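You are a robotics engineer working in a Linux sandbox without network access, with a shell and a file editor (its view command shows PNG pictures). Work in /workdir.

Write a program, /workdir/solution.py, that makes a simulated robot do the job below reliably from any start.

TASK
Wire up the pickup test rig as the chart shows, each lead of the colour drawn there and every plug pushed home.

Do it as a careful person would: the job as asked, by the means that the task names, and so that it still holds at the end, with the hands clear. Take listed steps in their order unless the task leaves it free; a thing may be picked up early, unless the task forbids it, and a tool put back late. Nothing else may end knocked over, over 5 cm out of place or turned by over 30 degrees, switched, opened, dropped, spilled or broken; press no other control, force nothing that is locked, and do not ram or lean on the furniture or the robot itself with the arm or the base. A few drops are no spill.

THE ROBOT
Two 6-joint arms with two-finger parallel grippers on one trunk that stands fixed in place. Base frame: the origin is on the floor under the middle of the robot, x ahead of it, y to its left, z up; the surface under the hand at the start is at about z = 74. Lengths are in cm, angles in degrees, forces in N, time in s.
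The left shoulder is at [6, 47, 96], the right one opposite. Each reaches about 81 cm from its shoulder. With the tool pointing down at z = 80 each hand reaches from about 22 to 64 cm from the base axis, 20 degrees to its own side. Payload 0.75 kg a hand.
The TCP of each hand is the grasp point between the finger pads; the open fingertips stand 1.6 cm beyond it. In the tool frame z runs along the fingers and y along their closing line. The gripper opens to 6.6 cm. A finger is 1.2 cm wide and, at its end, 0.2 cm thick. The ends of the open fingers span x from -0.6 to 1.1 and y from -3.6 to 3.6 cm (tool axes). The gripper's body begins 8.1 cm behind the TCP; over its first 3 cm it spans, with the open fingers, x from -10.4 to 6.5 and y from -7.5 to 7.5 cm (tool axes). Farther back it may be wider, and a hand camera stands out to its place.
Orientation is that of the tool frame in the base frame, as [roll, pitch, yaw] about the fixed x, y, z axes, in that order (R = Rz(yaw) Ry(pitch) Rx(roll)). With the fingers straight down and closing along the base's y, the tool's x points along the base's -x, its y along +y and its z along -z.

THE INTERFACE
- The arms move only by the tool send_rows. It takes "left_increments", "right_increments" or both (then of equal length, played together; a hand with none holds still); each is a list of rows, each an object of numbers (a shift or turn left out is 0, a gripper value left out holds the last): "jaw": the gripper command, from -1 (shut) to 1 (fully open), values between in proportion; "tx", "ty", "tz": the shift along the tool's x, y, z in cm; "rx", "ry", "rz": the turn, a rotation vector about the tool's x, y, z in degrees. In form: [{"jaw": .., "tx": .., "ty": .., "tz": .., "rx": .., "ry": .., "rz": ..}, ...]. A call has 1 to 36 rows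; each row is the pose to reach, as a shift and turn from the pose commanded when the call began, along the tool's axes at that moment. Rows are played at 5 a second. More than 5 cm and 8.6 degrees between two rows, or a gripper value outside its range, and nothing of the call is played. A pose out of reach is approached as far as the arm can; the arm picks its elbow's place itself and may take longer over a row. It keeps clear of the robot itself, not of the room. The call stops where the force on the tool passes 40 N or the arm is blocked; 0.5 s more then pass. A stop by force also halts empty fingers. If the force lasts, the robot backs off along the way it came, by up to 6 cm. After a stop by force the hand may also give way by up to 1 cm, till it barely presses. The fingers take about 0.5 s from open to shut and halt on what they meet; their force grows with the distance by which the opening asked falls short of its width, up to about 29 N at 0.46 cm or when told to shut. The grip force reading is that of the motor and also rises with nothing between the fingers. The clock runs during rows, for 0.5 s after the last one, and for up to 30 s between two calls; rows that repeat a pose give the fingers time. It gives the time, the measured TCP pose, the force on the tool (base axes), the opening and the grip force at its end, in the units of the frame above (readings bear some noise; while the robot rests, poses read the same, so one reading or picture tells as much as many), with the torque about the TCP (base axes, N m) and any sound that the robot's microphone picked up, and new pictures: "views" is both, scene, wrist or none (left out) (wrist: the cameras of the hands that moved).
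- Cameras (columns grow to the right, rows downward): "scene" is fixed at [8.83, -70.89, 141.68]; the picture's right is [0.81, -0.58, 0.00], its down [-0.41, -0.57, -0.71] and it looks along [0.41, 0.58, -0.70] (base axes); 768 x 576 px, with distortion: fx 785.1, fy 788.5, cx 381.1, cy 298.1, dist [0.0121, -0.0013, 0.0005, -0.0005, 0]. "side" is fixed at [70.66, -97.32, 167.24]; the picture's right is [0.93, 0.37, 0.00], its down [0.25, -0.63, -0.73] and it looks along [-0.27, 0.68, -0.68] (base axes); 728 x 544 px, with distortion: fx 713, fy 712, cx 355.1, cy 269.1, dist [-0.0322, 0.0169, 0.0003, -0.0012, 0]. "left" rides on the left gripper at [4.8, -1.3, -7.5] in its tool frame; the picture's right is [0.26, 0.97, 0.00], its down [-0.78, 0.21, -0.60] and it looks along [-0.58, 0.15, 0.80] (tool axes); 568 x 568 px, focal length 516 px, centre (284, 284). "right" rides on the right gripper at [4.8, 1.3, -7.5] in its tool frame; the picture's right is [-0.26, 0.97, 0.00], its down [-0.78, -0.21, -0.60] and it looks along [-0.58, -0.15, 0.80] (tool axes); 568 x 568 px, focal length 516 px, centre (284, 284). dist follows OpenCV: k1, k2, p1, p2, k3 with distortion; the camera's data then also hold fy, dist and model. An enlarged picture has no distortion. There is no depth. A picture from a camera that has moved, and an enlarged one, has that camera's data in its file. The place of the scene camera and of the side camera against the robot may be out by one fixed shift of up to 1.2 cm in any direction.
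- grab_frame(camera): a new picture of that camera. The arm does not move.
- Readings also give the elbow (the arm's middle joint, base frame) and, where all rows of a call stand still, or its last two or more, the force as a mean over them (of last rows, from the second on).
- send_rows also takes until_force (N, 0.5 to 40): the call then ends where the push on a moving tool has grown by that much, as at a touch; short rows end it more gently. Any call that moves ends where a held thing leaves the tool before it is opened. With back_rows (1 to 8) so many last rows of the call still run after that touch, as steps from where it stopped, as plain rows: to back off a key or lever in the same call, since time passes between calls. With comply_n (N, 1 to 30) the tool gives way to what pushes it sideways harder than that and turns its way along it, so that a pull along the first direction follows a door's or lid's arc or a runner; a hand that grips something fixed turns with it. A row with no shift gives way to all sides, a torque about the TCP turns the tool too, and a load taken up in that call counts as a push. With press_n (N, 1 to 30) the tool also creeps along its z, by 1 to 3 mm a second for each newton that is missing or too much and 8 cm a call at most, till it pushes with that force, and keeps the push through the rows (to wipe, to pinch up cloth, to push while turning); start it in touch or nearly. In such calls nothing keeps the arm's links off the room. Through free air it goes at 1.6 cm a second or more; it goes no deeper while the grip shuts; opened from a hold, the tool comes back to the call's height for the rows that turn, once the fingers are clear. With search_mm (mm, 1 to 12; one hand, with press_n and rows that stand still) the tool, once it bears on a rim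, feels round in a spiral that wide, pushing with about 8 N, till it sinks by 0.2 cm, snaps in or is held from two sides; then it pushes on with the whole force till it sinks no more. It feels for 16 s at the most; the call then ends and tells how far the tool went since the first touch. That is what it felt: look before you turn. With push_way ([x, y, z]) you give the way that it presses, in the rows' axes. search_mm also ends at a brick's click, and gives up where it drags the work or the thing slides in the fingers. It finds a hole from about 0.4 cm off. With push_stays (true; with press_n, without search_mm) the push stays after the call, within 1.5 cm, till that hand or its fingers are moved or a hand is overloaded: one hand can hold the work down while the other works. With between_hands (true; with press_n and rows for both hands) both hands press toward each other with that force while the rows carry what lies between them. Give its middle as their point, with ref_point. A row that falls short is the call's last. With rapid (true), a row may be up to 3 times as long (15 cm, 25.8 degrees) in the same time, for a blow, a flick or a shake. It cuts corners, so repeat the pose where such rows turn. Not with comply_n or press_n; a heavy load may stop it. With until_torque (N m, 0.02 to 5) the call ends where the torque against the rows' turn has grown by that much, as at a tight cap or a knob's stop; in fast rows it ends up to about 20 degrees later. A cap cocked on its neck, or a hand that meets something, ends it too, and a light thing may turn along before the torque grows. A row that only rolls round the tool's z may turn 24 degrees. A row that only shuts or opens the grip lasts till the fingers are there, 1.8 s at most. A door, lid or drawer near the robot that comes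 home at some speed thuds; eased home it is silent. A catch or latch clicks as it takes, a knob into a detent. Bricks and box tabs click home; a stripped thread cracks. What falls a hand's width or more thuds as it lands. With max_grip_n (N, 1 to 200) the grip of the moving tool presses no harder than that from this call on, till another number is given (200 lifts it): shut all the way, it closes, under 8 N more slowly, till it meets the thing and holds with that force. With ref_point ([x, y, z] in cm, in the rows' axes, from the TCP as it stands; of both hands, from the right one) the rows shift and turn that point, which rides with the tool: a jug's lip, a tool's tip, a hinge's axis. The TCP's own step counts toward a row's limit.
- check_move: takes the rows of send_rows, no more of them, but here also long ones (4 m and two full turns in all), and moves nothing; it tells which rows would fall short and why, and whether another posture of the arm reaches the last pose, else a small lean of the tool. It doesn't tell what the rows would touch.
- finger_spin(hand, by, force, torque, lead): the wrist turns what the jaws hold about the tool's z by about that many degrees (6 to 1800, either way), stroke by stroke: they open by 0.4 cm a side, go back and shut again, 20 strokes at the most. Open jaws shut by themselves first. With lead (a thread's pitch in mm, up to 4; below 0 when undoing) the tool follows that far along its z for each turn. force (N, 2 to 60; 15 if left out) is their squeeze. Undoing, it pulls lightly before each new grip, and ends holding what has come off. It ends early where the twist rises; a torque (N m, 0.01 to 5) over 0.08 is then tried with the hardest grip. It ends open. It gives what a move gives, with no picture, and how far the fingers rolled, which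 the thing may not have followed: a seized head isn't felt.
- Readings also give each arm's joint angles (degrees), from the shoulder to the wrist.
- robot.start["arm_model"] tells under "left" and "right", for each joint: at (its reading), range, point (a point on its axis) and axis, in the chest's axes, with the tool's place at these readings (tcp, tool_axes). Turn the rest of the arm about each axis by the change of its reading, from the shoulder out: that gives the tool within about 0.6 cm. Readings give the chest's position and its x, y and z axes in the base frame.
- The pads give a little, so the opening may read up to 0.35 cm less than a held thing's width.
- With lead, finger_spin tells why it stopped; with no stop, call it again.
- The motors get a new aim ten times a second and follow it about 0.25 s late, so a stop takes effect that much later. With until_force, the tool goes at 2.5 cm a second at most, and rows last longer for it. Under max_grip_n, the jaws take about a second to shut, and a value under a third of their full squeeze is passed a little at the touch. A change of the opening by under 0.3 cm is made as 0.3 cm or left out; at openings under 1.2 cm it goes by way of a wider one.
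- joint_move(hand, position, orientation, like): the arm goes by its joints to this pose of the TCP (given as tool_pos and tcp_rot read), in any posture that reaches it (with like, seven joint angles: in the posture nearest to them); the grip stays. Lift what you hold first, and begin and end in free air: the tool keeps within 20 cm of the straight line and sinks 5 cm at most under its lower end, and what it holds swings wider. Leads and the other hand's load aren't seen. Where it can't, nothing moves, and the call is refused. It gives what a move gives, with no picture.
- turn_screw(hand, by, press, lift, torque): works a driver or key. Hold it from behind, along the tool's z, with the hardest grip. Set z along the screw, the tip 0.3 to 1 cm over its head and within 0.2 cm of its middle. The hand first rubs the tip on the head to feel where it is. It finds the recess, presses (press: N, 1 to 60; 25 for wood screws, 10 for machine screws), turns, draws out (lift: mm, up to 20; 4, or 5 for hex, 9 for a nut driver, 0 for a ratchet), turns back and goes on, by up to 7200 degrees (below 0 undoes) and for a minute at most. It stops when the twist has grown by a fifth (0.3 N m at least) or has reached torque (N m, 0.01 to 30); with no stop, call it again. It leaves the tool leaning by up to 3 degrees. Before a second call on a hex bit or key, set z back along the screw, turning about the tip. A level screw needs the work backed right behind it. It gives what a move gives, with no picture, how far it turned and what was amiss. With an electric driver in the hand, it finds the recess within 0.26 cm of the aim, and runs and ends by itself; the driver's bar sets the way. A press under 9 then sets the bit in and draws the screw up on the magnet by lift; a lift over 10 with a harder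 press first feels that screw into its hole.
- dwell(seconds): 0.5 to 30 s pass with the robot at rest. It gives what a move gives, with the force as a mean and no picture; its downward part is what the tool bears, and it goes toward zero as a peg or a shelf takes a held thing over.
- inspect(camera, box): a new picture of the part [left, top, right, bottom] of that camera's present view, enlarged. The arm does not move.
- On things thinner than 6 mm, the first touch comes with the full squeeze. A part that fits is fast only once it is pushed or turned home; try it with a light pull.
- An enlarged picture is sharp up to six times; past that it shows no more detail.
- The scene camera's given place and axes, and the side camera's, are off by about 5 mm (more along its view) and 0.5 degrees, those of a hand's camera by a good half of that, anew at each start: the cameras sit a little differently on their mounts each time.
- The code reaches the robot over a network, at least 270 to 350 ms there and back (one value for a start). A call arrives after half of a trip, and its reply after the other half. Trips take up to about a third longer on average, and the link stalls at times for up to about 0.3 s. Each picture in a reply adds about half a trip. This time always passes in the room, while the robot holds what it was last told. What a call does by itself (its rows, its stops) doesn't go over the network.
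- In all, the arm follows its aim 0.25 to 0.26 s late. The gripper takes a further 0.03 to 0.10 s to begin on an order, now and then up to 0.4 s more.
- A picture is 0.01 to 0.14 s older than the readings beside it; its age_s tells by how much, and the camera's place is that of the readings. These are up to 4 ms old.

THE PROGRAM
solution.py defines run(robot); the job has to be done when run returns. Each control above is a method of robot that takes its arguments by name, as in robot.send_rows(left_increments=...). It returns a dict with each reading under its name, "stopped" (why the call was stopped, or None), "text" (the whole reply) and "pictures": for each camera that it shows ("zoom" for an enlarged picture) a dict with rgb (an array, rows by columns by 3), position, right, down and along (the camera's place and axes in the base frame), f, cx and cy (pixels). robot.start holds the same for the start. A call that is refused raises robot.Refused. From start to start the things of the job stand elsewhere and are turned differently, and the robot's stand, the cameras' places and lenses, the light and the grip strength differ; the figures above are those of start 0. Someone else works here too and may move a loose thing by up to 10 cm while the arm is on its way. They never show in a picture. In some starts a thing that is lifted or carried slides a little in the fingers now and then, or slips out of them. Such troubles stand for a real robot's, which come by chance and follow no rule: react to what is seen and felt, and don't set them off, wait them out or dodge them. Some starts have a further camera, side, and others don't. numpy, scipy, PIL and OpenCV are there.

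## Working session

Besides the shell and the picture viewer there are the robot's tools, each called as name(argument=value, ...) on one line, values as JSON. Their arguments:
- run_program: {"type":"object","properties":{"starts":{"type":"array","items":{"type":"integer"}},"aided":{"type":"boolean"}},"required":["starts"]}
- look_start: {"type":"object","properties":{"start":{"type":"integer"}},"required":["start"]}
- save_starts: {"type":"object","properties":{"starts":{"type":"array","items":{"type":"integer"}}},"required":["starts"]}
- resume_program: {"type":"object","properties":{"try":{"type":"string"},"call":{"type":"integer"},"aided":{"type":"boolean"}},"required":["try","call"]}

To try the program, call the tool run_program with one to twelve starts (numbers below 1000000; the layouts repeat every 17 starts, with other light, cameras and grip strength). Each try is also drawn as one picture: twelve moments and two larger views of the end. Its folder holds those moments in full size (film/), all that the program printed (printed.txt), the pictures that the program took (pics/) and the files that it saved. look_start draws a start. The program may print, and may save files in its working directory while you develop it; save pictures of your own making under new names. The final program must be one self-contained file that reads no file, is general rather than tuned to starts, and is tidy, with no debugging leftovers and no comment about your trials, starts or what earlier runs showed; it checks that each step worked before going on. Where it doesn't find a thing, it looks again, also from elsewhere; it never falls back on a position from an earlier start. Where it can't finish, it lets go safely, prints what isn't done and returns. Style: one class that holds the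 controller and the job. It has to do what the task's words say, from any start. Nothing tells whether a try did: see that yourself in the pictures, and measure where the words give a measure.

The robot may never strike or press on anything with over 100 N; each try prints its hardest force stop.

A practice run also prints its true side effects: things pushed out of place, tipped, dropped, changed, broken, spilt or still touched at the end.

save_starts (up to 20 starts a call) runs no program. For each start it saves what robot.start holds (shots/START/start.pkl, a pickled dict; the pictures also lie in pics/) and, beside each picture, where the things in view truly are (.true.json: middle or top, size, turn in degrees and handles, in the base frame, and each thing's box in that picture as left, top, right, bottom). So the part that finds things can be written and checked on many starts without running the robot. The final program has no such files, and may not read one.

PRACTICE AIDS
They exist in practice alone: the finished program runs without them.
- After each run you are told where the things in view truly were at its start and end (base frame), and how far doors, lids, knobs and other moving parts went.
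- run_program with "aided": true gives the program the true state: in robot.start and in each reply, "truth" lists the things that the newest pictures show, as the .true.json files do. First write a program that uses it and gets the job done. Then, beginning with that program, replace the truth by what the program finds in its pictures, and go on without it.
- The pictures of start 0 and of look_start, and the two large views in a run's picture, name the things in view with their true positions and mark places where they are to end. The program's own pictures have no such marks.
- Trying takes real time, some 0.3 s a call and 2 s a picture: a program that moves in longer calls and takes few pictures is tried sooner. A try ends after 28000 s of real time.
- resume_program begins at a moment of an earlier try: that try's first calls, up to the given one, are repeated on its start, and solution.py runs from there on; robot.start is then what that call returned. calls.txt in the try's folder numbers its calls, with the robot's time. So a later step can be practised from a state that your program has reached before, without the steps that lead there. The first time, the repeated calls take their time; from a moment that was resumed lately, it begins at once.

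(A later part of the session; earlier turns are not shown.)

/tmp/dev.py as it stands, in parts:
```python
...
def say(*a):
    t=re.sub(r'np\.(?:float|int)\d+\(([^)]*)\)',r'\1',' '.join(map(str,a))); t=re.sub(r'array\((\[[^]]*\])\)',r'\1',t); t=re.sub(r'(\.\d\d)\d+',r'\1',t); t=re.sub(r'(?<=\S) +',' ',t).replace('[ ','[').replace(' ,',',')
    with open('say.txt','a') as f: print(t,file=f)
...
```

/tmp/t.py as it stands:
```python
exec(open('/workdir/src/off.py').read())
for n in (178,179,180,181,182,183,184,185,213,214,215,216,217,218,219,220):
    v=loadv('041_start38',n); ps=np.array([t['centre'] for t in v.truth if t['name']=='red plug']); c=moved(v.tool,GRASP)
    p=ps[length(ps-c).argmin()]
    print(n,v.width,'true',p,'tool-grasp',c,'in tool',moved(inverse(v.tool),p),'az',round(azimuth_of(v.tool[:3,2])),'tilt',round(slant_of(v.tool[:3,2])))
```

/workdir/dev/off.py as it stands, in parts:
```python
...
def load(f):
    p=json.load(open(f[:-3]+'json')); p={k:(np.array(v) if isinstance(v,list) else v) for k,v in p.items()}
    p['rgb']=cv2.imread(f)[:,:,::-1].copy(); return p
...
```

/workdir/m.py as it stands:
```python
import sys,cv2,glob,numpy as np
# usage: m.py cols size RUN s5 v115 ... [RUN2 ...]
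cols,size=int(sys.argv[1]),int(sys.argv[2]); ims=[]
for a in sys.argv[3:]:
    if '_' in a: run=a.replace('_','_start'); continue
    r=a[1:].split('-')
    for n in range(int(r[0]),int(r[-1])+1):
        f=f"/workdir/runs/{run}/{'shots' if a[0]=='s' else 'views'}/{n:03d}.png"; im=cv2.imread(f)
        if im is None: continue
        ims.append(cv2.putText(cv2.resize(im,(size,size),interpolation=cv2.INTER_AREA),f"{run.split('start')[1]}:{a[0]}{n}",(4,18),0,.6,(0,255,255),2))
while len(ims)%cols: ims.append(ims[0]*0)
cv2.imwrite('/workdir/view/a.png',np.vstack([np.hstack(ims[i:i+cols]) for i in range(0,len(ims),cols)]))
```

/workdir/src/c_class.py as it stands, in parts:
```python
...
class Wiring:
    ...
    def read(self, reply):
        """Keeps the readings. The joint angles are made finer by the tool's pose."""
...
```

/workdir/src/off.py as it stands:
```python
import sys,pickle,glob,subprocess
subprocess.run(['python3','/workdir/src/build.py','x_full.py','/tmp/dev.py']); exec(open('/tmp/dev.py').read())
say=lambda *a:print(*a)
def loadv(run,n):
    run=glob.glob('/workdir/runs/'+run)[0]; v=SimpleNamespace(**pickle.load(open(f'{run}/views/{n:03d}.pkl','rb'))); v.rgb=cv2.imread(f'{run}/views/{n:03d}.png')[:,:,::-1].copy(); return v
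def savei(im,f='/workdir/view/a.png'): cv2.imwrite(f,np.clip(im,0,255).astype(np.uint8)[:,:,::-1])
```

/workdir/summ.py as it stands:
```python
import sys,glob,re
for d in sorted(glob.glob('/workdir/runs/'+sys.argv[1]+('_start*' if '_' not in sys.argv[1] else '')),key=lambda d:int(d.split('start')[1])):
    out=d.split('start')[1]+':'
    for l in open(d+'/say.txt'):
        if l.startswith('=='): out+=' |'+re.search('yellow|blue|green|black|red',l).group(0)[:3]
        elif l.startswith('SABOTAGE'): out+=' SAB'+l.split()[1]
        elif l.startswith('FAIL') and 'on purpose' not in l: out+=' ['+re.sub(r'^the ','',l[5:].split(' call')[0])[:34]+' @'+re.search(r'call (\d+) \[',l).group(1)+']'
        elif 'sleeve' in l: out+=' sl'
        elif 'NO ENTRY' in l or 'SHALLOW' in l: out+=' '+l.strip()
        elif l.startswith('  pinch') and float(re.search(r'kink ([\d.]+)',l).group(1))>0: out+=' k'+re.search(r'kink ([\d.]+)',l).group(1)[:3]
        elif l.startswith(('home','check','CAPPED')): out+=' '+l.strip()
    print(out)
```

run_program(starts=[46,47,48,49,50,38,42,35,21,43,45,55], aided=true)

```text
start 46: the program ran to its end; ended at 1928 s after 655 calls; force stops 1, the hardest at 40 N; side effects: none; picture: runs/043_start46/film.png
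truly, at the start (base frame, cm): blue lead middle [73.4, 41.3, 74.3]; blue plug middle [70.4, 32.3, 74.6], turned 105.0 degrees; blue plug middle [66.9, 34.3, 74.6], turned 16.0 degrees; yellow lead middle [61.4, 42.2, 74.3]; yellow plug middle [58.7, 33.0, 74.6], turned 86.0 degrees; yellow plug middle [55.2, 34.9, 74.6], turned 95.0 degrees; red lead middle [46.8, 44.3, 74.3]; red plug middle [50.2, 35.6, 74.6], turned 149.0 degrees; red plug middle [46.2, 35.0, 74.6], turned 145.0 degrees; black lead middle [35.1, 44.6, 74.3]; black plug middle [38.3, 35.6, 74.6], turned 146.0 degrees; black plug middle [34.4, 35.0, 74.6], turned 127.0 degrees; green lead middle [59.3, -29.1, 74.3]; green plug middle [63.0, -20.3, 74.6], turned 37.0 degrees; green plug middle [59.1, -19.6, 74.6], turned 124.0 degrees; black lead middle [50.6, -24.2, 74.3]
truly, at the end (base frame, cm): blue lead middle [57.6, 13.1, 86.7]; blue plug middle [51.1, 12.1, 79.3], turned 104.0 degrees; blue plug middle [61.7, 19.5, 79.3], turned 108.0 degrees; yellow lead middle [57.0, 5.5, 87.5]; yellow plug middle [51.1, 7.3, 79.3], turned 102.0 degrees; yellow plug middle [61.7, 8.5, 79.3], turned 109.0 degrees; red lead middle [44.6, 24.5, 85.0]; red plug middle [51.1, 21.0, 79.5], turned 109.0 degrees; red plug middle [40.3, 21.9, 79.5], turned -39.0 degrees; black lead middle [38.3, 15.3, 87.4]; black plug middle [40.3, 10.9, 79.3], turned 103.0 degrees; black plug middle [40.3, 17.1, 79.3], turned 91.0 degrees; green lead middle [54.9, 0.7, 87.4]; green plug middle [61.7, -2.5, 79.3], turned 71.0 degrees; green plug middle [51.1, 2.5, 79.3], turned -103.0 degrees; black lead middle [40.3, 0.3, 82.2]

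start 47: the program ran to its end; ended at 1782 s after 599 calls; force stops 0; side effects: none; picture: runs/043_start47/film.png
truly, at the start (base frame, cm): blue lead middle [62.6, 37.2, 74.3]; blue plug middle [62.2, 27.6, 74.6], turned 121.0 degrees; blue plug middle [58.3, 28.7, 74.6], turned 32.0 degrees; yellow lead middle [52.2, 34.5, 74.3]; yellow plug middle [54.4, 25.2, 74.6], turned 116.0 degrees; yellow plug middle [50.4, 25.1, 74.6], turned 124.0 degrees; red lead middle [40.9, 39.1, 74.3]; red plug middle [45.7, 31.2, 74.6], turned 152.0 degrees; red plug middle [41.9, 29.8, 74.6], turned 59.0 degrees; black lead middle [34.1, 37.4, 74.3]; black plug middle [34.6, 27.8, 74.6], turned 133.0 degrees; black plug middle [30.7, 28.5, 74.6], turned 128.0 degrees; green lead middle [55.0, -31.0, 74.3]; green plug middle [56.6, -21.6, 74.6], turned 50.0 degrees; green plug middle [52.6, -21.8, 74.6], turned 138.0 degrees; black lead middle [47.7, -30.0, 74.3]
truly, at the end (base frame, cm): blue lead middle [52.7, 8.2, 86.9]; blue plug middle [46.1, 7.1, 79.3], turned 100.0 degrees; blue plug middle [56.7, 14.5, 79.3], turned 107.0 degrees; yellow lead middle [51.8, -0.2, 87.0]; yellow plug middle [46.1, 2.3, 79.3], turned 96.0 degrees; yellow plug middle [56.7, 3.5, 79.3], turned 104.0 degrees; red lead middle [39.0, 18.0, 86.8]; red plug middle [46.0, 16.1, 79.7], turned 104.0 degrees; red plug middle [35.3, 16.9, 79.5], turned -72.0 degrees; black lead middle [36.9, 12.3, 82.6]; black plug middle [35.3, 12.1, 79.3], turned -165.0 degrees; black plug middle [35.3, 5.9, 79.3], turned 91.0 degrees; green lead middle [51.9, -2.7, 87.3]; green plug middle [46.1, -2.5, 79.3], turned 79.0 degrees; green plug middle [56.7, -7.5, 79.3], turned 69.0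 degrees; black lead middle [33.3, -3.5, 87.1]
red lead: the left hand does not have the plug

start 48: the program ran to its end; ended at 2052 s after 734 calls; force stops 1, the hardest at 40 N; side effects: none; picture: runs/043_start48/film.png
truly, at the start (base frame, cm): blue lead middle [59.1, 29.5, 74.3]; blue plug middle [58.8, 20.0, 74.6], turned 122.0 degrees; blue plug middle [54.9, 20.9, 74.6], turned 33.0 degrees; yellow lead middle [44.6, 33.9, 74.3]; yellow plug middle [46.7, 24.6, 74.6], turned 115.0 degrees; yellow plug middle [42.7, 24.5, 74.6], turned 124.0 degrees; red lead middle [34.6, 34.7, 74.4]; red plug middle [38.8, 26.0, 74.6], turned 26.0 degrees; red plug middle [34.9, 26.0, 74.6], turned 36.0 degrees; black lead middle [30.0, 34.4, 74.4]; black plug middle [31.3, 25.4, 74.6], turned -104.0 degrees; black plug middle [27.6, 24.8, 74.6], turned 153.0 degrees; green lead middle [51.4, -38.6, 74.3]; green plug middle [53.8, -29.4, 74.6], turned 46.0 degrees; green plug middle [49.8, -29.3, 74.6], turned 133.0 degrees; black lead middle [35.4, -33.2, 74.3]
truly, at the end (base frame, cm): blue lead middle [47.6, 3.4, 87.1]; blue plug middle [41.1, 2.1, 79.3], turned 116.0 degrees; blue plug middle [51.7, 9.5, 79.3], turned 109.0 degrees; yellow lead middle [46.6, -4.5, 87.5]; yellow plug middle [41.1, -2.7, 79.3], turned 92.0 degrees; yellow plug middle [51.7, -1.5, 79.3], turned 102.0 degrees; red lead middle [34.1, 12.8, 85.0]; red plug middle [41.1, 11.0, 79.5], turned 102.0 degrees; red plug middle [30.3, 12.0, 79.5], turned 6.0 degrees; black lead middle [31.1, 7.1, 82.6]; black plug middle [30.3, 7.1, 79.3], turned -177.0 degrees; black plug middle [30.3, 0.9, 79.3], turned 89.0 degrees; green lead middle [44.6, -9.7,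 87.1]; green plug middle [51.7, -12.5, 79.3], turned 73.0 degrees; green plug middle [41.1, -7.5, 79.3], turned -121.0 degrees; black lead middle [28.4, -9.9, 85.3]
black lead: the plug does not snap into amp in
black lead: the plug does not snap into amp in

start 49: the program ran to its end; ended at 1665 s after 555 calls; force stops 0; side effects: tr volume lead is still touched; picture: runs/043_start49/film.png
truly, at the start (base frame, cm): blue lead middle [63.3, 40.7, 74.3]; blue plug middle [68.6, 32.8, 74.6], turned 158.0 degrees; blue plug middle [64.9, 31.3, 74.6], turned 69.0 degrees; yellow lead middle [54.4, 41.6, 74.3]; yellow plug middle [57.0, 32.4, 74.6], turned 121.0 degrees; yellow plug middle [53.0, 32.2, 74.6], turned 128.0 degrees; red lead middle [47.7, 40.9, 74.3]; red plug middle [48.5, 31.7, 74.6], turned 133.0 degrees; red plug middle [44.6, 32.1, 74.6], turned 129.0 degrees; black lead middle [36.3, 42.6, 74.3]; black plug middle [37.7, 33.1, 74.6], turned 134.0 degrees; black plug middle [33.7, 33.4, 74.6], turned 116.0 degrees; green lead middle [61.4, -26.0, 74.3]; green plug middle [65.0, -17.2, 74.6], turned 38.0 degrees; green plug middle [61.0, -16.5, 74.6], turned 126.0 degrees; black lead middle [47.6, -22.5, 74.4]
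truly, at the end (base frame, cm): blue lead middle [55.1, 16.9, 85.9]; blue plug middle [61.7, 19.5, 79.3], turned 108.0 degrees; blue plug middle [51.1, 12.1, 79.3], turned 16.0 degrees; yellow lead middle [56.8, 5.0, 87.2]; yellow plug middle [51.1, 7.3, 79.4], turned 107.0 degrees; yellow plug middle [61.7, 8.5, 79.3], turned 109.0 degrees; red lead middle [47.7, 40.9, 74.3]; red plug middle [48.5, 31.7, 74.6], turned 133.0 degrees; red plug middle [44.6, 32.1, 74.6], turned 129.0 degrees; black lead middle [38.1, 17.0, 85.0]; black plug middle [40.3, 10.9, 79.3], turned 103.0 degrees; black plug middle [40.3, 17.1, 79.3], turned 20.0 degrees; green lead middle [56.9, 2.0, 87.5]; green plug middle [51.1, 2.5, 79.3], turned 79.0 degrees; green plug middle [61.7, -2.5, 79.3], turned 70.0 degrees; black lead middle [41.0, 1.6, 115.9]
black lead: the plug does not go into volume out
black lead: the cord is caught
black lead: no plug hangs there
black lead: the right hand does not reach that far
black lead: no plug hangs there

start 50: the program ran to its end; ended at 1816 s after 616 calls; force stops 0; side effects: none; picture: runs/043_start50/film.png
truly, at the start (base frame, cm): blue lead middle [63.9, 37.6, 74.3]; blue plug middle [63.1, 28.1, 74.6], turned 119.0 degrees; blue plug middle [59.3, 29.2, 74.6], turned 30.0 degrees; yellow lead middle [52.7, 35.7, 74.3]; yellow plug middle [54.4, 26.3, 74.6], turned 113.0 degrees; yellow plug middle [50.4, 26.4, 74.6], turned 122.0 degrees; red lead middle [44.6, 35.5, 74.3]; red plug middle [46.1, 26.3, 74.6], turned 137.0 degrees; red plug middle [42.1, 26.5, 74.6], turned 133.0 degrees; black lead middle [31.0, 39.2, 74.3]; black plug middle [34.3, 30.2, 74.6], turned 147.0 degrees; black plug middle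 [30.3, 29.6, 74.6], turned 128.0 degrees; green lead middle [51.8, -35.8, 75.3]; green plug middle [56.5, -27.6, 74.6], turned -178.0 degrees; green plug middle [53.1, -27.3, 74.7], turned 83.0 degrees; black lead middle [44.7, -29.3, 74.3]
truly, at the end (base frame, cm): blue lead middle [52.4, 8.2, 86.9]; blue plug middle [46.1, 7.1, 79.3], turned 94.0 degrees; blue plug middle [56.7, 14.5, 79.3], turned 111.0 degrees; yellow lead middle [51.7, 0.7, 87.7]; yellow plug middle [46.1, 2.3, 79.3], turned 110.0 degrees; yellow plug middle [56.7, 3.5, 79.3], turned 109.0 degrees; red lead middle [39.4, 17.9, 84.9]; red plug middle [46.1, 16.0, 79.5], turned 112.0 degrees; red plug middle [35.3, 16.9, 79.5], turned -44.0 degrees; black lead middle [32.9, 10.6, 86.8]; black plug middle [35.3, 5.9, 79.3], turned 95.0 degrees; black plug middle [35.3, 12.1, 79.3], turned 99.0 degrees; green lead middle [49.1, -4.6, 83.7]; green plug middle [56.7, -7.5, 79.3], turned -106.0 degrees; green plug middle [46.1, -2.5, 79.3], turned 76.0 degrees; black lead middle [35.8, -4.4, 82.3]

start 38: the program ran to its end; ended at 1753 s after 605 calls; force stops 0; side effects: none; picture: runs/043_start38/film.png
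truly, at the start (base frame, cm): blue lead middle [54.0, 39.6, 74.3]; blue plug middle [55.3, 30.2, 74.6], turned 132.0 degrees; blue plug middle [51.3, 30.5, 74.6], turned 43.0 degrees; yellow lead middle [44.7, 37.1, 74.3]; yellow plug middle [47.8, 28.1, 74.6], turned 121.0 degrees; yellow plug middle [43.8, 27.6, 74.6], turned 130.0 degrees; red lead middle [35.0, 34.1, 74.3]; red plug middle [38.1, 25.3, 74.6], turned 148.0 degrees; red plug middle [34.1, 24.8, 74.6], turned 143.0 degrees; black lead middle [24.2, 33.9, 74.3]; black plug middle [27.6, 24.9, 74.6], turned 147.0 degrees; black plug middle [23.7, 24.3, 74.6], turned 128.0 degrees; green lead middle [52.7, -28.3, 74.3]; green plug middle [52.7, -18.8, 74.6], turned 60.0 degrees; green plug middle [48.8, -19.6, 74.6], turned 147.0 degrees; black lead middle [46.7, -28.6, 74.3]
truly, at the end (base frame, cm): blue lead middle [45.6, 9.8, 87.6]; blue plug middle [51.7, 14.5, 79.3], turned 108.0 degrees; blue plug middle [41.1, 7.1, 79.3], turned -79.0 degrees; yellow lead middle [46.6, -0.1, 87.0]; yellow plug middle [41.1, 2.3, 79.3], turned 104.0 degrees; yellow plug middle [51.7, 3.5, 79.3], turned 107.0 degrees; red lead middle [35.8, 14.6, 87.8]; red plug middle [30.3, 16.9, 79.5], turned 100.0 degrees; red plug middle [41.1, 16.0, 79.5], turned 104.0 degrees; black lead middle [28.8, 10.3, 87.5]; black plug middle [30.3, 5.9, 79.3], turned 87.0 degrees; black plug middle [30.3, 12.1, 79.3], turned 96.0 degrees; green lead middle [46.8, -2.7, 87.3]; green plug middle [41.1, -2.5, 79.3], turned 82.0 degrees; green plug middle [51.7, -7.5, 79.3], turned 71.0 degrees; black lead middle [28.2, -3.6, 86.9]

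start 42: the program ran to its end; ended at 1658 s after 567 calls; force stops 0; side effects: none; picture: runs/043_start42/film.png
truly, at the start (base frame, cm): blue lead middle [56.1, 32.7, 74.3]; blue plug middle [56.0, 23.2, 74.6], turned 123.0 degrees; blue plug middle [52.1, 24.0, 74.6], turned 34.0 degrees; yellow lead middle [45.4, 34.1, 74.3]; yellow plug middle [47.1, 24.7, 74.6], turned 112.0 degrees; yellow plug middle [43.1, 24.8, 74.6], turned 121.0 degrees; red lead middle [36.0, 30.4, 74.3]; red plug middle [38.8, 21.6, 74.6], turned 145.0 degrees; red plug middle [34.8, 21.2, 74.6], turned 141.0 degrees; black lead middle [25.4, 33.2, 74.3]; black plug middle [28.8, 24.3, 74.6], turned 147.0 degrees; black plug middle [24.9, 23.7, 74.6], turned 128.0 degrees; green lead middle [58.6, -32.2, 74.3]; green plug middle [55.0, -23.4, 74.6], turned 82.0 degrees; green plug middle [51.7, -25.6, 74.6], turned 170.0 degrees; black lead middle [45.3, -33.5, 74.3]
truly, at the end (base frame, cm): blue lead middle [47.7, 3.2, 86.8]; blue plug middle [41.1, 2.1, 79.3], turned 104.0 degrees; blue plug middle [51.7, 9.5, 79.3], turned 104.0 degrees; yellow lead middle [46.7, -5.0, 87.1]; yellow plug middle [41.1, -2.7, 79.3], turned 83.0 degrees; yellow plug middle [51.7, -1.5, 79.3], turned 101.0 degrees; red lead middle [34.5, 13.4, 85.7]; red plug middle [41.1, 11.0, 79.5], turned 103.0 degrees; red plug middle [30.3, 11.9, 79.5], turned -57.0 degrees; black lead middle [28.2, 5.7, 86.9]; black plug middle [30.3, 0.9, 79.3], turned 87.0 degrees; black plug middle [30.3, 7.1, 79.3], turned 90.0 degrees; green lead middle [46.8, -7.9, 87.5]; green plug middle [41.1, -7.5, 79.3], turned 62.0 degrees; green plug middle [51.7, -12.5, 79.3], turned 72.0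 degrees; black lead middle [28.4, -8.7, 86.9]

start 35: the program ran to its end; ended at 2031 s after 674 calls; force stops 0; side effects: none; picture: runs/043_start35/film.png
truly, at the start (base frame, cm): blue lead middle [57.3, 31.0, 74.3]; blue plug middle [56.3, 21.5, 74.6], turned 118.0 degrees; blue plug middle [52.5, 22.7, 74.6], turned 29.0 degrees; yellow lead middle [43.5, 31.1, 74.3]; yellow plug middle [47.7, 22.5, 74.6], turned 104.0 degrees; yellow plug middle [43.9, 21.6, 74.6], turned 75.0 degrees; red lead middle [40.2, 35.1, 74.4]; red plug middle [40.1, 26.0, 74.6], turned -171.0 degrees; red plug middle [36.0, 26.6, 74.6], turned 161.0 degrees; black lead middle [26.1, 33.8, 74.3]; black plug middle [27.6, 24.3, 74.6], turned 135.0 degrees; black plug middle [23.6, 24.5, 74.6], turned 117.0 degrees; green lead middle [52.3, -34.1, 74.3]; green plug middle [53.3, -24.6, 74.6], turned 54.0 degrees; green plug middle [49.3, -25.0, 74.6], turned 141.0 degrees; black lead middle [39.6, -37.0, 74.3]
truly, at the end (base frame, cm): blue lead middle [47.5, 3.3, 87.0]; blue plug middle [41.1, 2.1, 79.3], turned 97.0 degrees; blue plug middle [51.7, 9.5, 79.3], turned 106.0 degrees; yellow lead middle [46.7, -5.1, 87.0]; yellow plug middle [41.1, -2.7, 79.3], turned 92.0 degrees; yellow plug middle [51.7, -1.5, 79.3], turned 103.0 degrees; red lead middle [34.3, 13.1, 85.6]; red plug middle [41.1, 11.0, 79.5], turned 104.0 degrees; red plug middle [30.3, 11.9, 79.5], turned -57.0 degrees; black lead middle [28.4, 5.4, 87.3]; black plug middle [30.3, 0.9, 79.3], turned 88.0 degrees; black plug middle [30.3, 7.1, 79.3], turned 96.0 degrees; green lead middle [46.8, -7.7, 87.3]; green plug middle [41.1, -7.5, 79.3], turned 75.0 degrees; green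 plug middle [51.7, -12.5, 79.3], turned 74.0 degrees; black lead middle [28.2, -8.8, 86.7]
black lead: the plug has turned in the fingers
black lead: the plug has turned in the fingers

start 21: the program ran to its end; ended at 1692 s after 573 calls; force stops 0; side effects: none; picture: runs/043_start21/film.png
truly, at the start (base frame, cm): blue lead middle [54.0, 39.6, 74.3]; blue plug middle [55.3, 30.2, 74.6], turned 132.0 degrees; blue plug middle [51.3, 30.5, 74.6], turned 43.0 degrees; yellow lead middle [44.7, 37.1, 74.3]; yellow plug middle [47.8, 28.1, 74.6], turned 121.0 degrees; yellow plug middle [43.8, 27.6, 74.6], turned 130.0 degrees; red lead middle [35.0, 34.1, 74.3]; red plug middle [38.1, 25.3, 74.6], turned 148.0 degrees; red plug middle [34.1, 24.8, 74.6], turned 143.0 degrees; black lead middle [24.2, 33.9, 74.3]; black plug middle [27.6, 24.9, 74.6], turned 147.0 degrees; black plug middle [23.7, 24.3, 74.6], turned 128.0 degrees; green lead middle [52.7, -28.3, 74.3]; green plug middle [52.7, -18.8, 74.6], turned 60.0 degrees; green plug middle [48.8, -19.6, 74.6], turned 147.0 degrees; black lead middle [46.7, -28.6, 74.3]
truly, at the end (base frame, cm): blue lead middle [47.6, 8.2, 86.8]; blue plug middle [41.1, 7.1, 79.3], turned 104.0 degrees; blue plug middle [51.7, 14.5, 79.3], turned 109.0 degrees; yellow lead middle [46.8, -0.1, 87.2]; yellow plug middle [41.1, 2.3, 79.3], turned 121.0 degrees; yellow plug middle [51.7, 3.5, 79.3], turned 110.0 degrees; red lead middle [34.3, 18.2, 85.6]; red plug middle [41.1, 16.0, 79.5], turned 103.0 degrees; red plug middle [30.3, 16.9, 79.5], turned -62.0 degrees; black lead middle [28.4, 10.7, 87.1]; black plug middle [30.3, 5.9, 79.3], turned 86.0 degrees; black plug middle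 [30.3, 12.1, 79.3], turned 78.0 degrees; green lead middle [47.0, -3.0, 87.5]; green plug middle [41.1, -2.5, 79.3], turned 84.0 degrees; green plug middle [51.7, -7.5, 79.3], turned 71.0 degrees; black lead middle [28.2, -3.7, 86.8]

start 43: the program ran to its end; ended at 1712 s after 568 calls; force stops 0; side effects: none; picture: runs/043_start43/film.png
truly, at the start (base frame, cm): blue lead middle [64.9, 30.2, 74.3]; blue plug middle [67.3, 21.0, 74.6], turned 138.0 degrees; blue plug middle [63.3, 20.8, 74.6], turned 50.0 degrees; yellow lead middle [58.0, 34.4, 74.3]; yellow plug middle [58.4, 24.9, 74.6], turned 105.0 degrees; yellow plug middle [54.4, 25.6, 74.6], turned 114.0 degrees; red lead middle [45.1, 33.1, 74.3]; red plug middle [48.3, 24.4, 74.6], turned 148.0 degrees; red plug middle [44.3, 23.8, 74.6], turned 144.0 degrees; black lead middle [34.6, 29.5, 74.3]; black plug middle [36.8, 20.2, 74.6], turned 139.0 degrees; black plug middle [32.8, 20.2, 74.6], turned 121.0 degrees; green lead middle [60.7, -39.7, 74.3]; green plug middle [59.9, -30.6, 74.6], turned 40.0 degrees; green plug middle [56.0, -31.3, 74.6], turned 127.0 degrees; black lead middle [50.2, -33.8, 74.3]
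truly, at the end (base frame, cm): blue lead middle [57.9, 3.2, 86.7]; blue plug middle [51.1, 2.1, 79.3], turned 103.0 degrees; blue plug middle [61.7, 9.5, 79.3], turned 110.0 degrees; yellow lead middle [56.7, -4.8, 87.3]; yellow plug middle [51.1, -2.7, 79.3], turned 105.0 degrees; yellow plug middle [61.7, -1.5, 79.3], turned 122.0 degrees; red lead middle [44.0, 12.6, 84.9]; red plug middle [51.1, 11.0, 79.6], turned 106.0 degrees; red plug middle [40.3, 11.9, 79.5], turned 13.0 degrees; black lead middle [38.0, 5.4, 87.1]; black plug middle [40.3, 0.9, 79.3], turned 91.0 degrees; black plug middle [40.3, 7.1, 79.3], turned 97.0 degrees; green lead middle [56.9, -8.1, 87.5]; green plug middle [51.1, -7.5, 79.3], turned 71.0 degrees; green plug middle [61.7, -12.5, 79.3], turned 75.0 degrees; black lead middle [38.4, -8.2, 87.4]

start 45: the program ran to its end; ended at 2082 s after 716 calls; force stops 1, the hardest at 40 N; side effects: none; picture: runs/043_start45/film.png
truly, at the start (base frame, cm): blue lead middle [72.2, 29.6, 74.3]; blue plug middle [68.4, 20.8, 74.6], turned 101.0 degrees; blue plug middle [65.2, 23.1, 74.6], turned 12.0 degrees; yellow lead middle [56.2, 34.8, 74.3]; yellow plug middle [59.7, 25.9, 74.6], turned 124.0 degrees; yellow plug middle [55.8, 25.3, 74.6], turned 132.0 degrees; red lead middle [46.7, 33.2, 74.3]; red plug middle [51.3, 25.2, 74.6], turned 158.0 degrees; red plug middle [47.5, 23.9, 74.6], turned 154.0 degrees; black lead middle [39.2, 31.1, 74.3]; black plug middle [38.8, 21.6, 74.6], turned 124.0 degrees; black plug middle [34.9, 22.6, 74.6], turned 107.0 degrees; green lead middle [65.3, -37.2, 74.3]; green plug middle [62.7, -28.0, 74.6], turned 76.0 degrees; green plug middle [59.2, -29.9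, 74.6], turned 163.0 degrees; black lead middle [53.2, -33.7, 74.3]
truly, at the end (base frame, cm): blue lead middle [56.9, 4.5, 87.6]; blue plug middle [51.1, 2.1, 79.3], turned 103.0 degrees; blue plug middle [61.7, 9.5, 79.3], turned 110.0 degrees; yellow lead middle [55.2, 0.1, 86.2]; yellow plug middle [61.7, -1.5, 79.3], turned 128.0 degrees; yellow plug middle [51.1, -2.7, 79.3], turned -80.0 degrees; red lead middle [44.4, 13.4, 85.5]; red plug middle [51.1, 11.0, 79.5], turned 110.0 degrees; red plug middle [40.3, 11.9, 79.5], turned -58.0 degrees; black lead middle [40.6, 7.0, 82.9]; black plug middle [40.3, 7.1, 79.3], turned -144.0 degrees; black plug middle [40.3, 0.9, 79.3], turned 97.0 degrees; green lead middle [57.3, -7.4, 87.1]; green plug middle [51.1, -7.5, 79.3], turned 63.0 degrees; green plug middle [61.7, -12.5, 79.3], turned 73.0 degrees; black lead middle [38.6, -10.2, 85.0]
black lead: the plug does not snap into amp in
black lead: the right hand does not have the plug

start 55: the program ran to its end; ended at 1694 s after 565 calls; force stops 0; side effects: none; picture: runs/043_start55/film.png
truly, at the start (base frame, cm): blue lead middle [54.0, 39.6, 74.3]; blue plug middle [55.3, 30.2, 74.6], turned 132.0 degrees; blue plug middle [51.3, 30.5, 74.6], turned 43.0 degrees; yellow lead middle [44.7, 37.1, 74.3]; yellow plug middle [47.8, 28.1, 74.6], turned 121.0 degrees; yellow plug middle [43.8, 27.6, 74.6], turned 130.0 degrees; red lead middle [35.0, 34.1, 74.3]; red plug middle [38.1, 25.3, 74.6], turned 148.0 degrees; red plug middle [34.1, 24.8, 74.6], turned 143.0 degrees; black lead middle [24.2, 33.9, 74.3]; black plug middle [27.6, 24.9, 74.6], turned 147.0 degrees; black plug middle [23.7, 24.3, 74.6], turned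 128.0 degrees; green lead middle [52.7, -28.3, 74.3]; green plug middle [52.7, -18.8, 74.6], turned 60.0 degrees; green plug middle [48.8, -19.6, 74.6], turned 147.0 degrees; black lead middle [46.7, -28.6, 74.3]
truly, at the end (base frame, cm): blue lead middle [47.6, 8.3, 86.9]; blue plug middle [41.1, 7.1, 79.3], turned 105.0 degrees; blue plug middle [51.7, 14.5, 79.3], turned 110.0 degrees; yellow lead middle [46.9, 0.6, 87.6]; yellow plug middle [41.1, 2.3, 79.3], turned 104.0 degrees; yellow plug middle [51.7, 3.5, 79.3], turned 111.0 degrees; red lead middle [34.6, 18.3, 87.1]; red plug middle [41.1, 16.0, 79.5], turned 101.0 degrees; red plug middle [30.3, 16.9, 79.5], turned -80.0 degrees; black lead middle [28.2, 10.7, 86.9]; black plug middle [30.3, 5.9, 79.3], turned 86.0 degrees; black plug middle [30.3, 12.1, 79.3], turned 94.0 degrees; green lead middle [44.6, -4.5, 87.1]; green plug middle [51.7, -7.5, 79.3], turned 72.0 degrees; green plug middle [41.1, -2.5, 79.3], turned -101.0 degrees; black lead middle [28.1, -3.7, 86.7]
```

```bash
cd /workdir; python3 summ.py 043 | cut -c1-230; python3 - <<'E'
import glob,re,collections
c=collections.Counter(); 
for run in sorted(glob.glob('/workdir/runs/043_*')):
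    txt=open(run+'/say.txt').read()
    for m in re.finditer(r'approach ([a-z ]+) (-?\d\S*).*?(?=approach|\Z)',txt,re.S):
        b=m.group(0)
        if 'corner' not in b: continue
        body=b[:b.index('corner')]; last=body[body.rindex('shift'):] if 'shift' in body else body
        n=len(re.findall(r'press',last[:last.index('snap')])) if 'snap' in last else ('early' if 'heard: snap' in body else 'none')
        c[('red' if m.group(1) in('battery','amp power') else 'jack',n)]+=1
        if n=='none' or (isinstance(n,int) and n>5): print(run[-2:],m.group(1),n,re.findall(r'sleeve \S+ (\S+)',b))
print(sorted(c.items(),key=str))
E
```

```text
21: |yel |blu |gre |bla |bla |bla |red check 0 [] home 14 1691.8
35: |yel |blu |gre |bla |bla |bla SHALLOW [plug has turned in the fingers @465] k0.2 [plug has turned in the fingers @511] |red check 0 [] home 14 2030.7
38: |yel |blu SHALLOW |gre |bla |bla |bla |red check 0 [] home 14 1753.3
42: |yel |blu |gre |bla |bla |bla |red check 0 [] home 14 1657.7
43: |yel |blu |gre |bla |bla |bla |red check 0 [] home 14 1711.4
45: |yel |blu |gre |bla sl sl [plug does not snap into amp in @381] |bla |bla [right hand does not have the plug @552] sl |red check 0 [] home 14 2081.8
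46: |yel |blu |gre |bla |bla SHALLOW sl sl |bla |red check 0 [] home 14 1928.0
47: |yel |blu |gre |bla |bla |bla |red [left hand does not have the plug @538] check 0 [] home 14 1782.0
48: |yel |blu |gre |bla sl sl [plug does not snap into amp in @378] sl sl [plug does not snap into amp in @458] |bla |bla |red check 0 [] home 14 2051.8
49: |yel |blu |gre |bla |bla SHALLOW SHALLOW SHALLOW [plug does not go into volume out @460] k0.5 [cord is caught @497] [no plug hangs there @517] [right hand does not reach that far @540] [no plug hangs there @554] CAPPED home 8 
50: |yel |blu |gre |bla |bla SHALLOW sl |bla |red check 0 [] home 14 1816.3
55: |yel |blu |gre |bla |bla |bla |red check 0 [] home 14 1693.9
38 selector out 7 []
45 amp in none ['0.52', '0.49']
45 volume in none ['0.49']
46 volume out none ['0.47', '0.52']
48 amp in none ['0.42', '0.55']
48 amp in none ['0.53', '0.51']
50 volume out none ['0.53']
[(('jack', 'none'), 6), (('jack', 0), 13), (('jack', 1), 46), (('jack', 2), 60), (('jack', 3), 7), (('jack', 4), 4), (('jack', 5), 8), (('jack', 7), 1), (('red', 0), 8), (('red', 1), 11), (('red', 2), 2), (('red', 3), 1)]
```

```bash
cd /workdir; show(){ awk -v pat="approach $2" -v k=$3 '$0~pat{n++} n==k{print; if(/corner|FAIL/) exit}' runs/043_start$1/say.txt | cut -c1-120 | sed 's/   */ /; s/tilt //'; echo; }; show 45 'amp in' 1; show 48 'amp in' 1;  show 50 'volume out' 1; show 49 'volume out' 1 | head -40
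```

```text
 approach amp in -79.27 50.38
 carried [-0.21 -0.06 -0.07] [[-3.3, 2.9, 1.8]]
 in hand 117 [0.38 0.04 1.26] was [0.22 -0. 1.12] 49.18 50.21 0.62
 ref 118 stroke err [0.15 -0.14 -0.01] hole [0.01 -0.01 -0.01] seen [-0. 0. 0.]
 try [0. 0.] got [-0.03 0.09 -0.34]
 press 6.0 50.17 [-0.11 0.03 -0.68] F [-2.34 -0.38 5.8 ] 1.1
 shift 0 119
 press 11.0 51.60 [-0.06 0.01 -0.87] F [-5.98 -1.48 16.7 ] 1.1
 press 13.0 53.74 [-0.01 -0. -0.89] F [-5.06 -2.84 17.8 ] 1.1
 press 13.0 50.17 [-0.08 0.04 -1.2 ] F [-2.97 -1.64 15. ] 1.1
 press 14.0 55.88 [0.13 -0.01 -1.2 ] F [-1.33 -1.45 17.7 ] 1.07
 press 14.0 52.32 [-0.05 0.05 -1.22] F [-6.96 -2.2 20.6 ] 1.1
 press 15.0 48.03 [-0.15 0.05 -1.32] F [-9.55 -3.02 21.8 ] 1.07
 press 15.0 52.32 [0. -0.02 -1.35] F [-6.42 -2.81 21.6 ] 1.07
 press 16.0 58.03 [0.17 0. -1.36] F [-3.38 -0.34 22. ] 1.07
 press 17.0 54.46 [-0.01 0.02 -1.47] F [-2.94 -2.18 22.2 ] 1.1
 press 18.0 50.89 [-0.13 0.06 -1.65] F [-8.04 -3.22 23. ] 1.1
 corner 0.59

 approach amp in -89.76 49.68
 carried [0.25 -0.22 0.28] [[-3.4, 2.2, 2.2]]
 in hand 118 [0.25 0.07 1.21] was [0.14 0. 1.13] 56.60 50.00 0.60
 ref 119 stroke err [0.2 0.27 -0.12] hole [0.33 -0.03 -0.12] seen [-0.02 0.03 0. ]
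 try [0. 0.] got [0.03 0.11 -0. ]
 try [0. 0.] got [-0.05 0.02 -0.09]
 press 5.0 55.35 [-0.1 0.03 -0.32] F [-5.45 -2.86 6.7 ] 1.16
 press 6.0 56.89 [0.02 -0.02 -0.76] F [-6.81 -3.18 11.4 ] 1.16
 shift 1 120
 press 11.0 58.32 [0.05 -0.02 -0.98] F [-6.5 -3.12 18. ] 1.16
 press 13.0 60.46 [0.16 -0.04 -1.19] F [-4.34 -3.53 19.5 ] 1.16
 press 13.0 56.89 [0.04 -0.01 -1.29] F [-6.81 -3.88 19.5 ] 1.12
 press 14.0 62.60 [0.26 -0.05 -1.35] F [-5.59 -4.56 22.5 ] 1.1
 press 14.0 59.03 [0.2 -0.02 -1.35] F [-7.9 -3.73 21.3 ] 1.1
 press 15.0 54.75 [0.01 -0.05 -1.4 ] F [-11.83 -5.8 26.5 ] 1.08
 press 15.0 59.04 [0.16 -0.09 -1.48] F [-8.07 -3.5 23.1 ] 1.08
 press 16.0 64.75 [0.37 -0.06 -1.5 ] F [-7.77 -4.96 25.2 ] 1.08
 press 17.0 61.18 [0.2 -0.06 -1.57] F [-6.77 -5. 26.2 ] 1.08
 corner 0.48

 approach volume out 84.44 50.03
 carried [0.15 0.13 0.02] [[-3.2, -2.6, 0.8]]
 in hand 141 [0.24 -0.01 1.15] was [0.23 0. 1.14] 44.35 50.10 0.62
 ref 142 stroke err [0.2 -0.18 -0.02] hole [-0.07 0. -0.02] seen [-0.08 0.01 0. ]
 try [0. 0.] got [-0.05 -0.04 -0.35]
 press 6.0 44.80 [-0.03 0.05 -0.73] F [-2.23 1.1 4.8 ] 1.1
 shift 13 143
 SHALLOW
 press -3.0 42.66 [-0.02 -0.03 0.04] F [6.44 -2.74 -1.4 ] 1.1
 press -6.0 42.66 [0.03 -0.05 0.11] F [3.41 -2.56 -3.3 ] 1.1
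 press -9.0 42.66 [0.32 -0.42 1.11] F [1.67 -2.16 0.8 ] 1.1
 in hand 146 [0.21 -0.02 1.13] was [0.24 -0.01 1.15] 44.01 44.35 0.55
 ref 147 stroke err [0.21 0. -0.05] hole [-0.07 0.01 -0.05] seen [-0.05 0.01 0. ]
 try [0. 0.] got [0.09 0. -0.2 ]
 press 5.0 42.69 [0.04 -0.01 -0.08] F [-5.46 3.4 7.9 ] 1.1
 press 6.0 44.84 [0.11 0.01 -0.35] F [-7.19 1.64 10.2 ] 1.1
 shift 3 148
 press 9.0 46.27 [0.11 0.01 -0.5 ] F [-5.68 4.28 13.6 ] 1.1
 shift 4 149
 press 9.0 49.12 [-0.02 0.05 -0.9 ] F [-6.14 3.24 11.5 ] 1.1
 shift 3 150
 press 11.0 46.27 [-0.03 -0.02 -1. ] F [-12.28 3.49 19.2 ] 1.1
 press 13.0 48.41 [0.03 -0.02 -1.11] F [-9.99 5.08 19.2 ] 1.1
 press 13.0 44.84 [-0.15 -0.03 -1.17] F [-11.53 2.54 18.6 ] 1.1
 press 14.0 50.55 [0.01 0.02 -1.4 ] F [-7.62 3.8 19. ] 1.1
 press 14.0 46.98 [-0.04 -0.05 -1.44] F [-12.91 3.54 23.1 ] 1.1
 press 15.0 42.69 [-0.21 -0.02 -1.51] F [-13.73 4.37 22.9 ] 1.1
 press 15.0 46.98 [-0.04 0.04 -1.62] F [-9.77 4.61 21. ] 1.1
 corner 0.37

 approach volume out 89.48 49.70
 carried [0.06 0.11 -0.1 ] [[-4.6, -4.0, 1.2]]
 in hand 145 [0.31 -0.07 1.15] was [0.27 0. 1.11] 50.44 50.19 0.68
 ref 146 stroke err [0.12 -0.15 -0.15] hole [0.22 0.04 -0.15] seen [-0.07 -0.04 0. ]
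 try [0. 0.] got [0.02 -0.02 -0.09]
 press 5.0 49.44 [-0.04 -0.01 -0.35] F [-8.89 3.5 8.2 ] 1.11
 press 6.0 51.28 [-0.02 -0.03 -0.79] F [-6.78 3.04 8.3 ] 1.11
 shift 26 147
 SHALLOW
 press -3.0 49.14 [-0.03 0.02 0.04] F [4.15 -2.46 0.8 ] 1.11
 press -6.0 49.14 [-0.01 0.02 0.06] F [3.33 -1.78 -1.6 ] 1.11
 press -9.0 49.14 [0.02 0.05 0.17] F [1.2 0.1 -2.6] 1.11
 press -12.0 49.14 [0.03 0.02 0.29] F [-1.12 0.63 -4.2 ] 1.11
 press -15.0 49.14 [0.55 -0.66 2.13] F [3.27 -1.39 -1.2 ] 1.11
 in hand 150 [0.31 -0.09 1.15] was [0.31 -0.07 1.15] 53.19 50.44 0.68
 ref 151 stroke err [0.06 0.07 -0.11] hole [0.22 0.04 -0.11] seen [-0.14 -0.05 0. ]
 try [0. 0.] got [-0.02 0. -0.37]
 press 6.0 54.28 [0.02 0.04 -0.7 ] F [-1.86 0.21 5.1 ] 1.11
 shift 30 152
 SHALLOW
 press -3.0 52.13 [-0.02 -0. 0.04] F [6.98 -3.75 -0.6 ] 1.11
 press -6.0 52.13 [-0.01 -0.02 0.12] F [5.31 -2.8 -1.4 ] 1.11
 press -9.0 52.13 [0.12 -0.35 1.11] F [0.38 -1.76 0. ] 1.11
 in hand 155 [0.32 -0.1 1.16] was [0.31 -0.09 1.15] 53.28 53.19 0.68
 ref 156 stroke err [0.11 -0.02 -0.13] hole [0.26 0.03 -0.13] seen [-0.09 -0.04 0. ]
 try [0. 0.] got [-0.02 -0. -0.4 ]
 press 6.0 54.13 [0.01 0.01 -0.79] F [-7.2 3.19 8.8 ] 1.11
 shift 30 157
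 SHALLOW
 press -3.0 51.98 [-0.03 0. 0.01] F [3.64 -1.84 0.4 ] 1.11
 press -6.0 51.98 [-0.02 0.01 0.03] F [2.76 -1.38 -1.8 ] 1.11
 press -9.0 51.98 [-0.02 0.01 0.1 ] F [1.34 -0.8 -2.5 ] 1.11
 press -12.0 51.98 [-0.01 -0.02 0.26] F [2.06 -2.1 -4.2 ] 1.08
 press -15.0 51.98 [0.54 -0.63 2.16] F [2.42 -1.84 -0.2 ] 1.11
FAIL the plug does not go into volume out call 460 [2.97, 1.11]
```

```bash
cd /workdir; sed -i 's#runs/0\[34\]\*#runs/043*#' /tmp/t.py 2>/dev/null; cat > /tmp/sl.py <<'E'
import glob,re,pickle,sys,numpy as np
for run in sorted(glob.glob('/workdir/runs/%s*'%sys.argv[1])):
    txt=open(run+'/say.txt').read()
    for m in re.finditer(r'approach ([a-z ]+) (-?\d\S*).*?(?=approach|\Z)',txt,re.S):
        b=m.group(0); sl=re.findall(r'sleeve \S+ (\S+) (\d+)',b)
        if not sl: continue
        body=b[:b.index('sleeve')]; co=re.findall(r'corner (\S+)',body); zs=[]
        for w,n in sl:
            d=pickle.load(open(f'{run}/views/{int(n):03d}.pkl','rb'))
            ps=np.array([t['centre'] for t in d['truth'] if 'plug' in t['name']] or [[0,0,0]]); c=d['tool'][:3,3]-[0,0,2]; p=ps[np.linalg.norm(ps-c,axis=1).argmin()]
            zs.append((w,n,p[2] if np.linalg.norm(p-c)<3.5 else None))
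        print(run[-2:],m.group(1),'corner',co,zs,'then snap' if 'heard: snap' in b[b.index('sleeve'):] else '','POP' if 'heard: pop' in b[b.index('sleeve'):] else '')
E
python3 /tmp/sl.py 043; grep -A22 'approach battery' runs/043_start47/say.txt | cut -c1-130 | sed 's/   */ /; s/tilt //' | tail -32;  python3 m.py 6 260 043_49 v146-147 v151-152 043_50 v142-143 043_45 v118-121 043_48 v119 v121
```

```text
45 amp in corner ['0.59'] [('0.52', '120', np.float64(79.6)), ('0.49', '121', np.float64(79.6))]  
45 volume in corner ['0.19'] [('0.49', '189', None)] then snap 
46 volume out corner ['0.81'] [('0.47', '151', None), ('0.52', '152', None)] then snap 
48 amp in corner ['0.48'] [('0.42', '121', np.float64(79.6)), ('0.55', '122', np.float64(79.6))]  
48 amp in corner ['0.46'] [('0.53', '128', np.float64(79.6)), ('0.51', '129', np.float64(79.6))]  
50 volume out corner ['0.37'] [('0.53', '151', None)] then snap 
 approach battery -72.53 50.83
 carried [0.1 -0.2 0.13] [[0.7, 0.2, 2.5], [0.4, -1.0, 2.3]]
 in hand 184 [0.16 0.04 1.1 ] was [0.34 0. 1.24] 50.01 50.86 0.60
 ref 185 stroke err [0.1 -0.05 -0.05] hole [0.09 -0.05 -0.05] seen [0. -0.06 0. ]
 try [0. 0.] got [0.02 -0.05 -0.01]
 try [-0.04 -0. ] got [-0.15 0.03 -0.27]
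 press 6.0 51.56 [0.01 -0.01 -0.4 ] F [-6.77 -2.72 10.4 ] 1.08
 shift 1 186
 press 11.0 53.56 [0.02 0.01 -0.56] F [-6.5 -2.62 16.3 ] 1.08
 TEXT ['heard: snap']
 press 13.0 56.56 [-0.03 -0.02 -0.94] F [-2.18 -0.61 13.7 ] 1.08
 press 13.0 56.56 [0.02 0.01 -0.98] F [-6.01 -2.08 20. ] 1.08
 corner 0.61
 step red ['battery'] [] None cord call 529 t 1591.7
 hanging [188, 189] [([0.8, -0.98, -0.14], [0.06, -0.03, -1. ], 0.75)]
 take -30 0.79 190
FAIL the left hand does not have the plug call 538 [0.79, 0.2]
 shot 7
 step red ['battery'] [] None cord call 544 t 1633.3
 hanging [193, 194] [([0.56, -0.51, 0.14], [0., 0.03, -1. ], 0.77)]
 take -30 1.03 195
 take 20 0.96 196
 step red ['battery'] [] plug None call 561 t 1679.3
```

View /workdir/view/a.png

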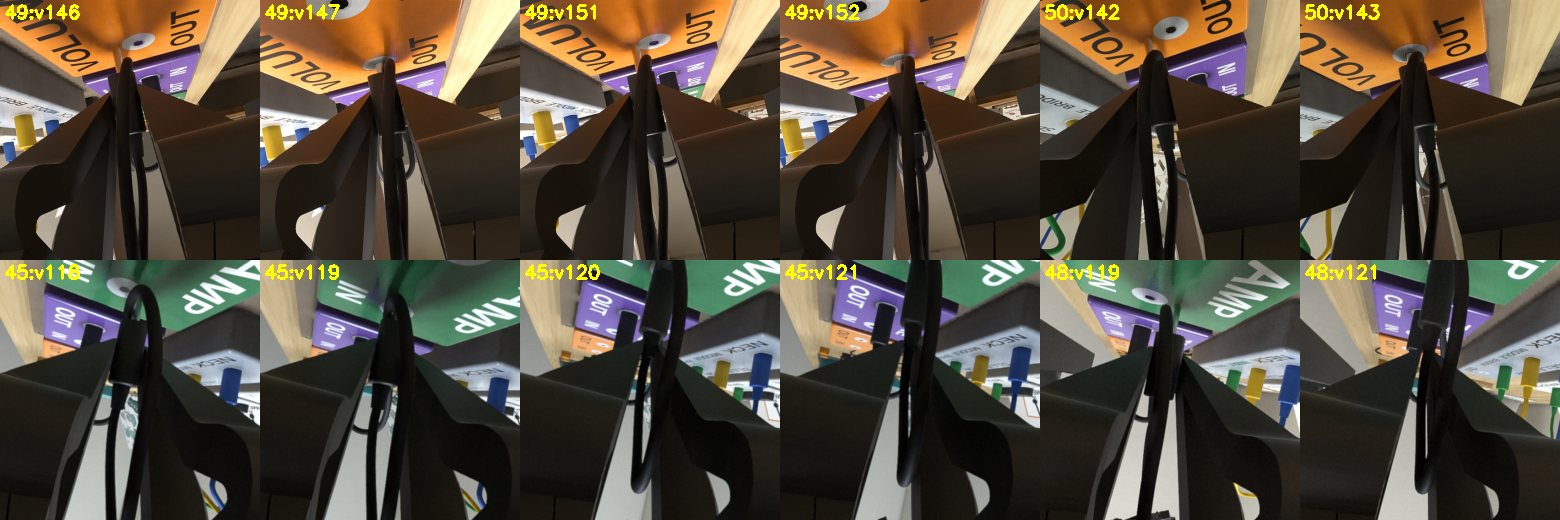

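```bash
cd /workdir; grep -B8 'approach amp in' runs/043_start45/say.txt | head -9 | cut -c1-170; grep -n shot runs/043_start45/say.txt | head -5 | tr '\n' ' '; python3 m.py 4 390 043_45 v112-118 s4
```

```text
   press 11.0 tilt 51.56 [-0.05 0.01 -1.37] F [-0.9 -0.29 10.1 ] 1.07
   press 11.0 tilt 51.56 [0.06 0.03 -1.41] F [-8.69 -2.96 18. ] 1.07
  corner 0.70
 step black ['tone out'] [] None cord call 302 t 937.1
  hanging [111, 112] [([-0.12, -0.33, 0.47], [0.1, -0.02, -1. ], 0.75), ([0.8, -1.08, 0.15], [0.39, -0.24, -0.89], 0.53)]
  take -30 1.22 113
  take 20 1.13 114
 step black ['tone out'] [] plug None call 320 t 980.0
  approach amp in -79.27 50.38
68:  shot 1 111:  shot 2 155:  shot 3 232:  shot 4 252:  shot 5 
```

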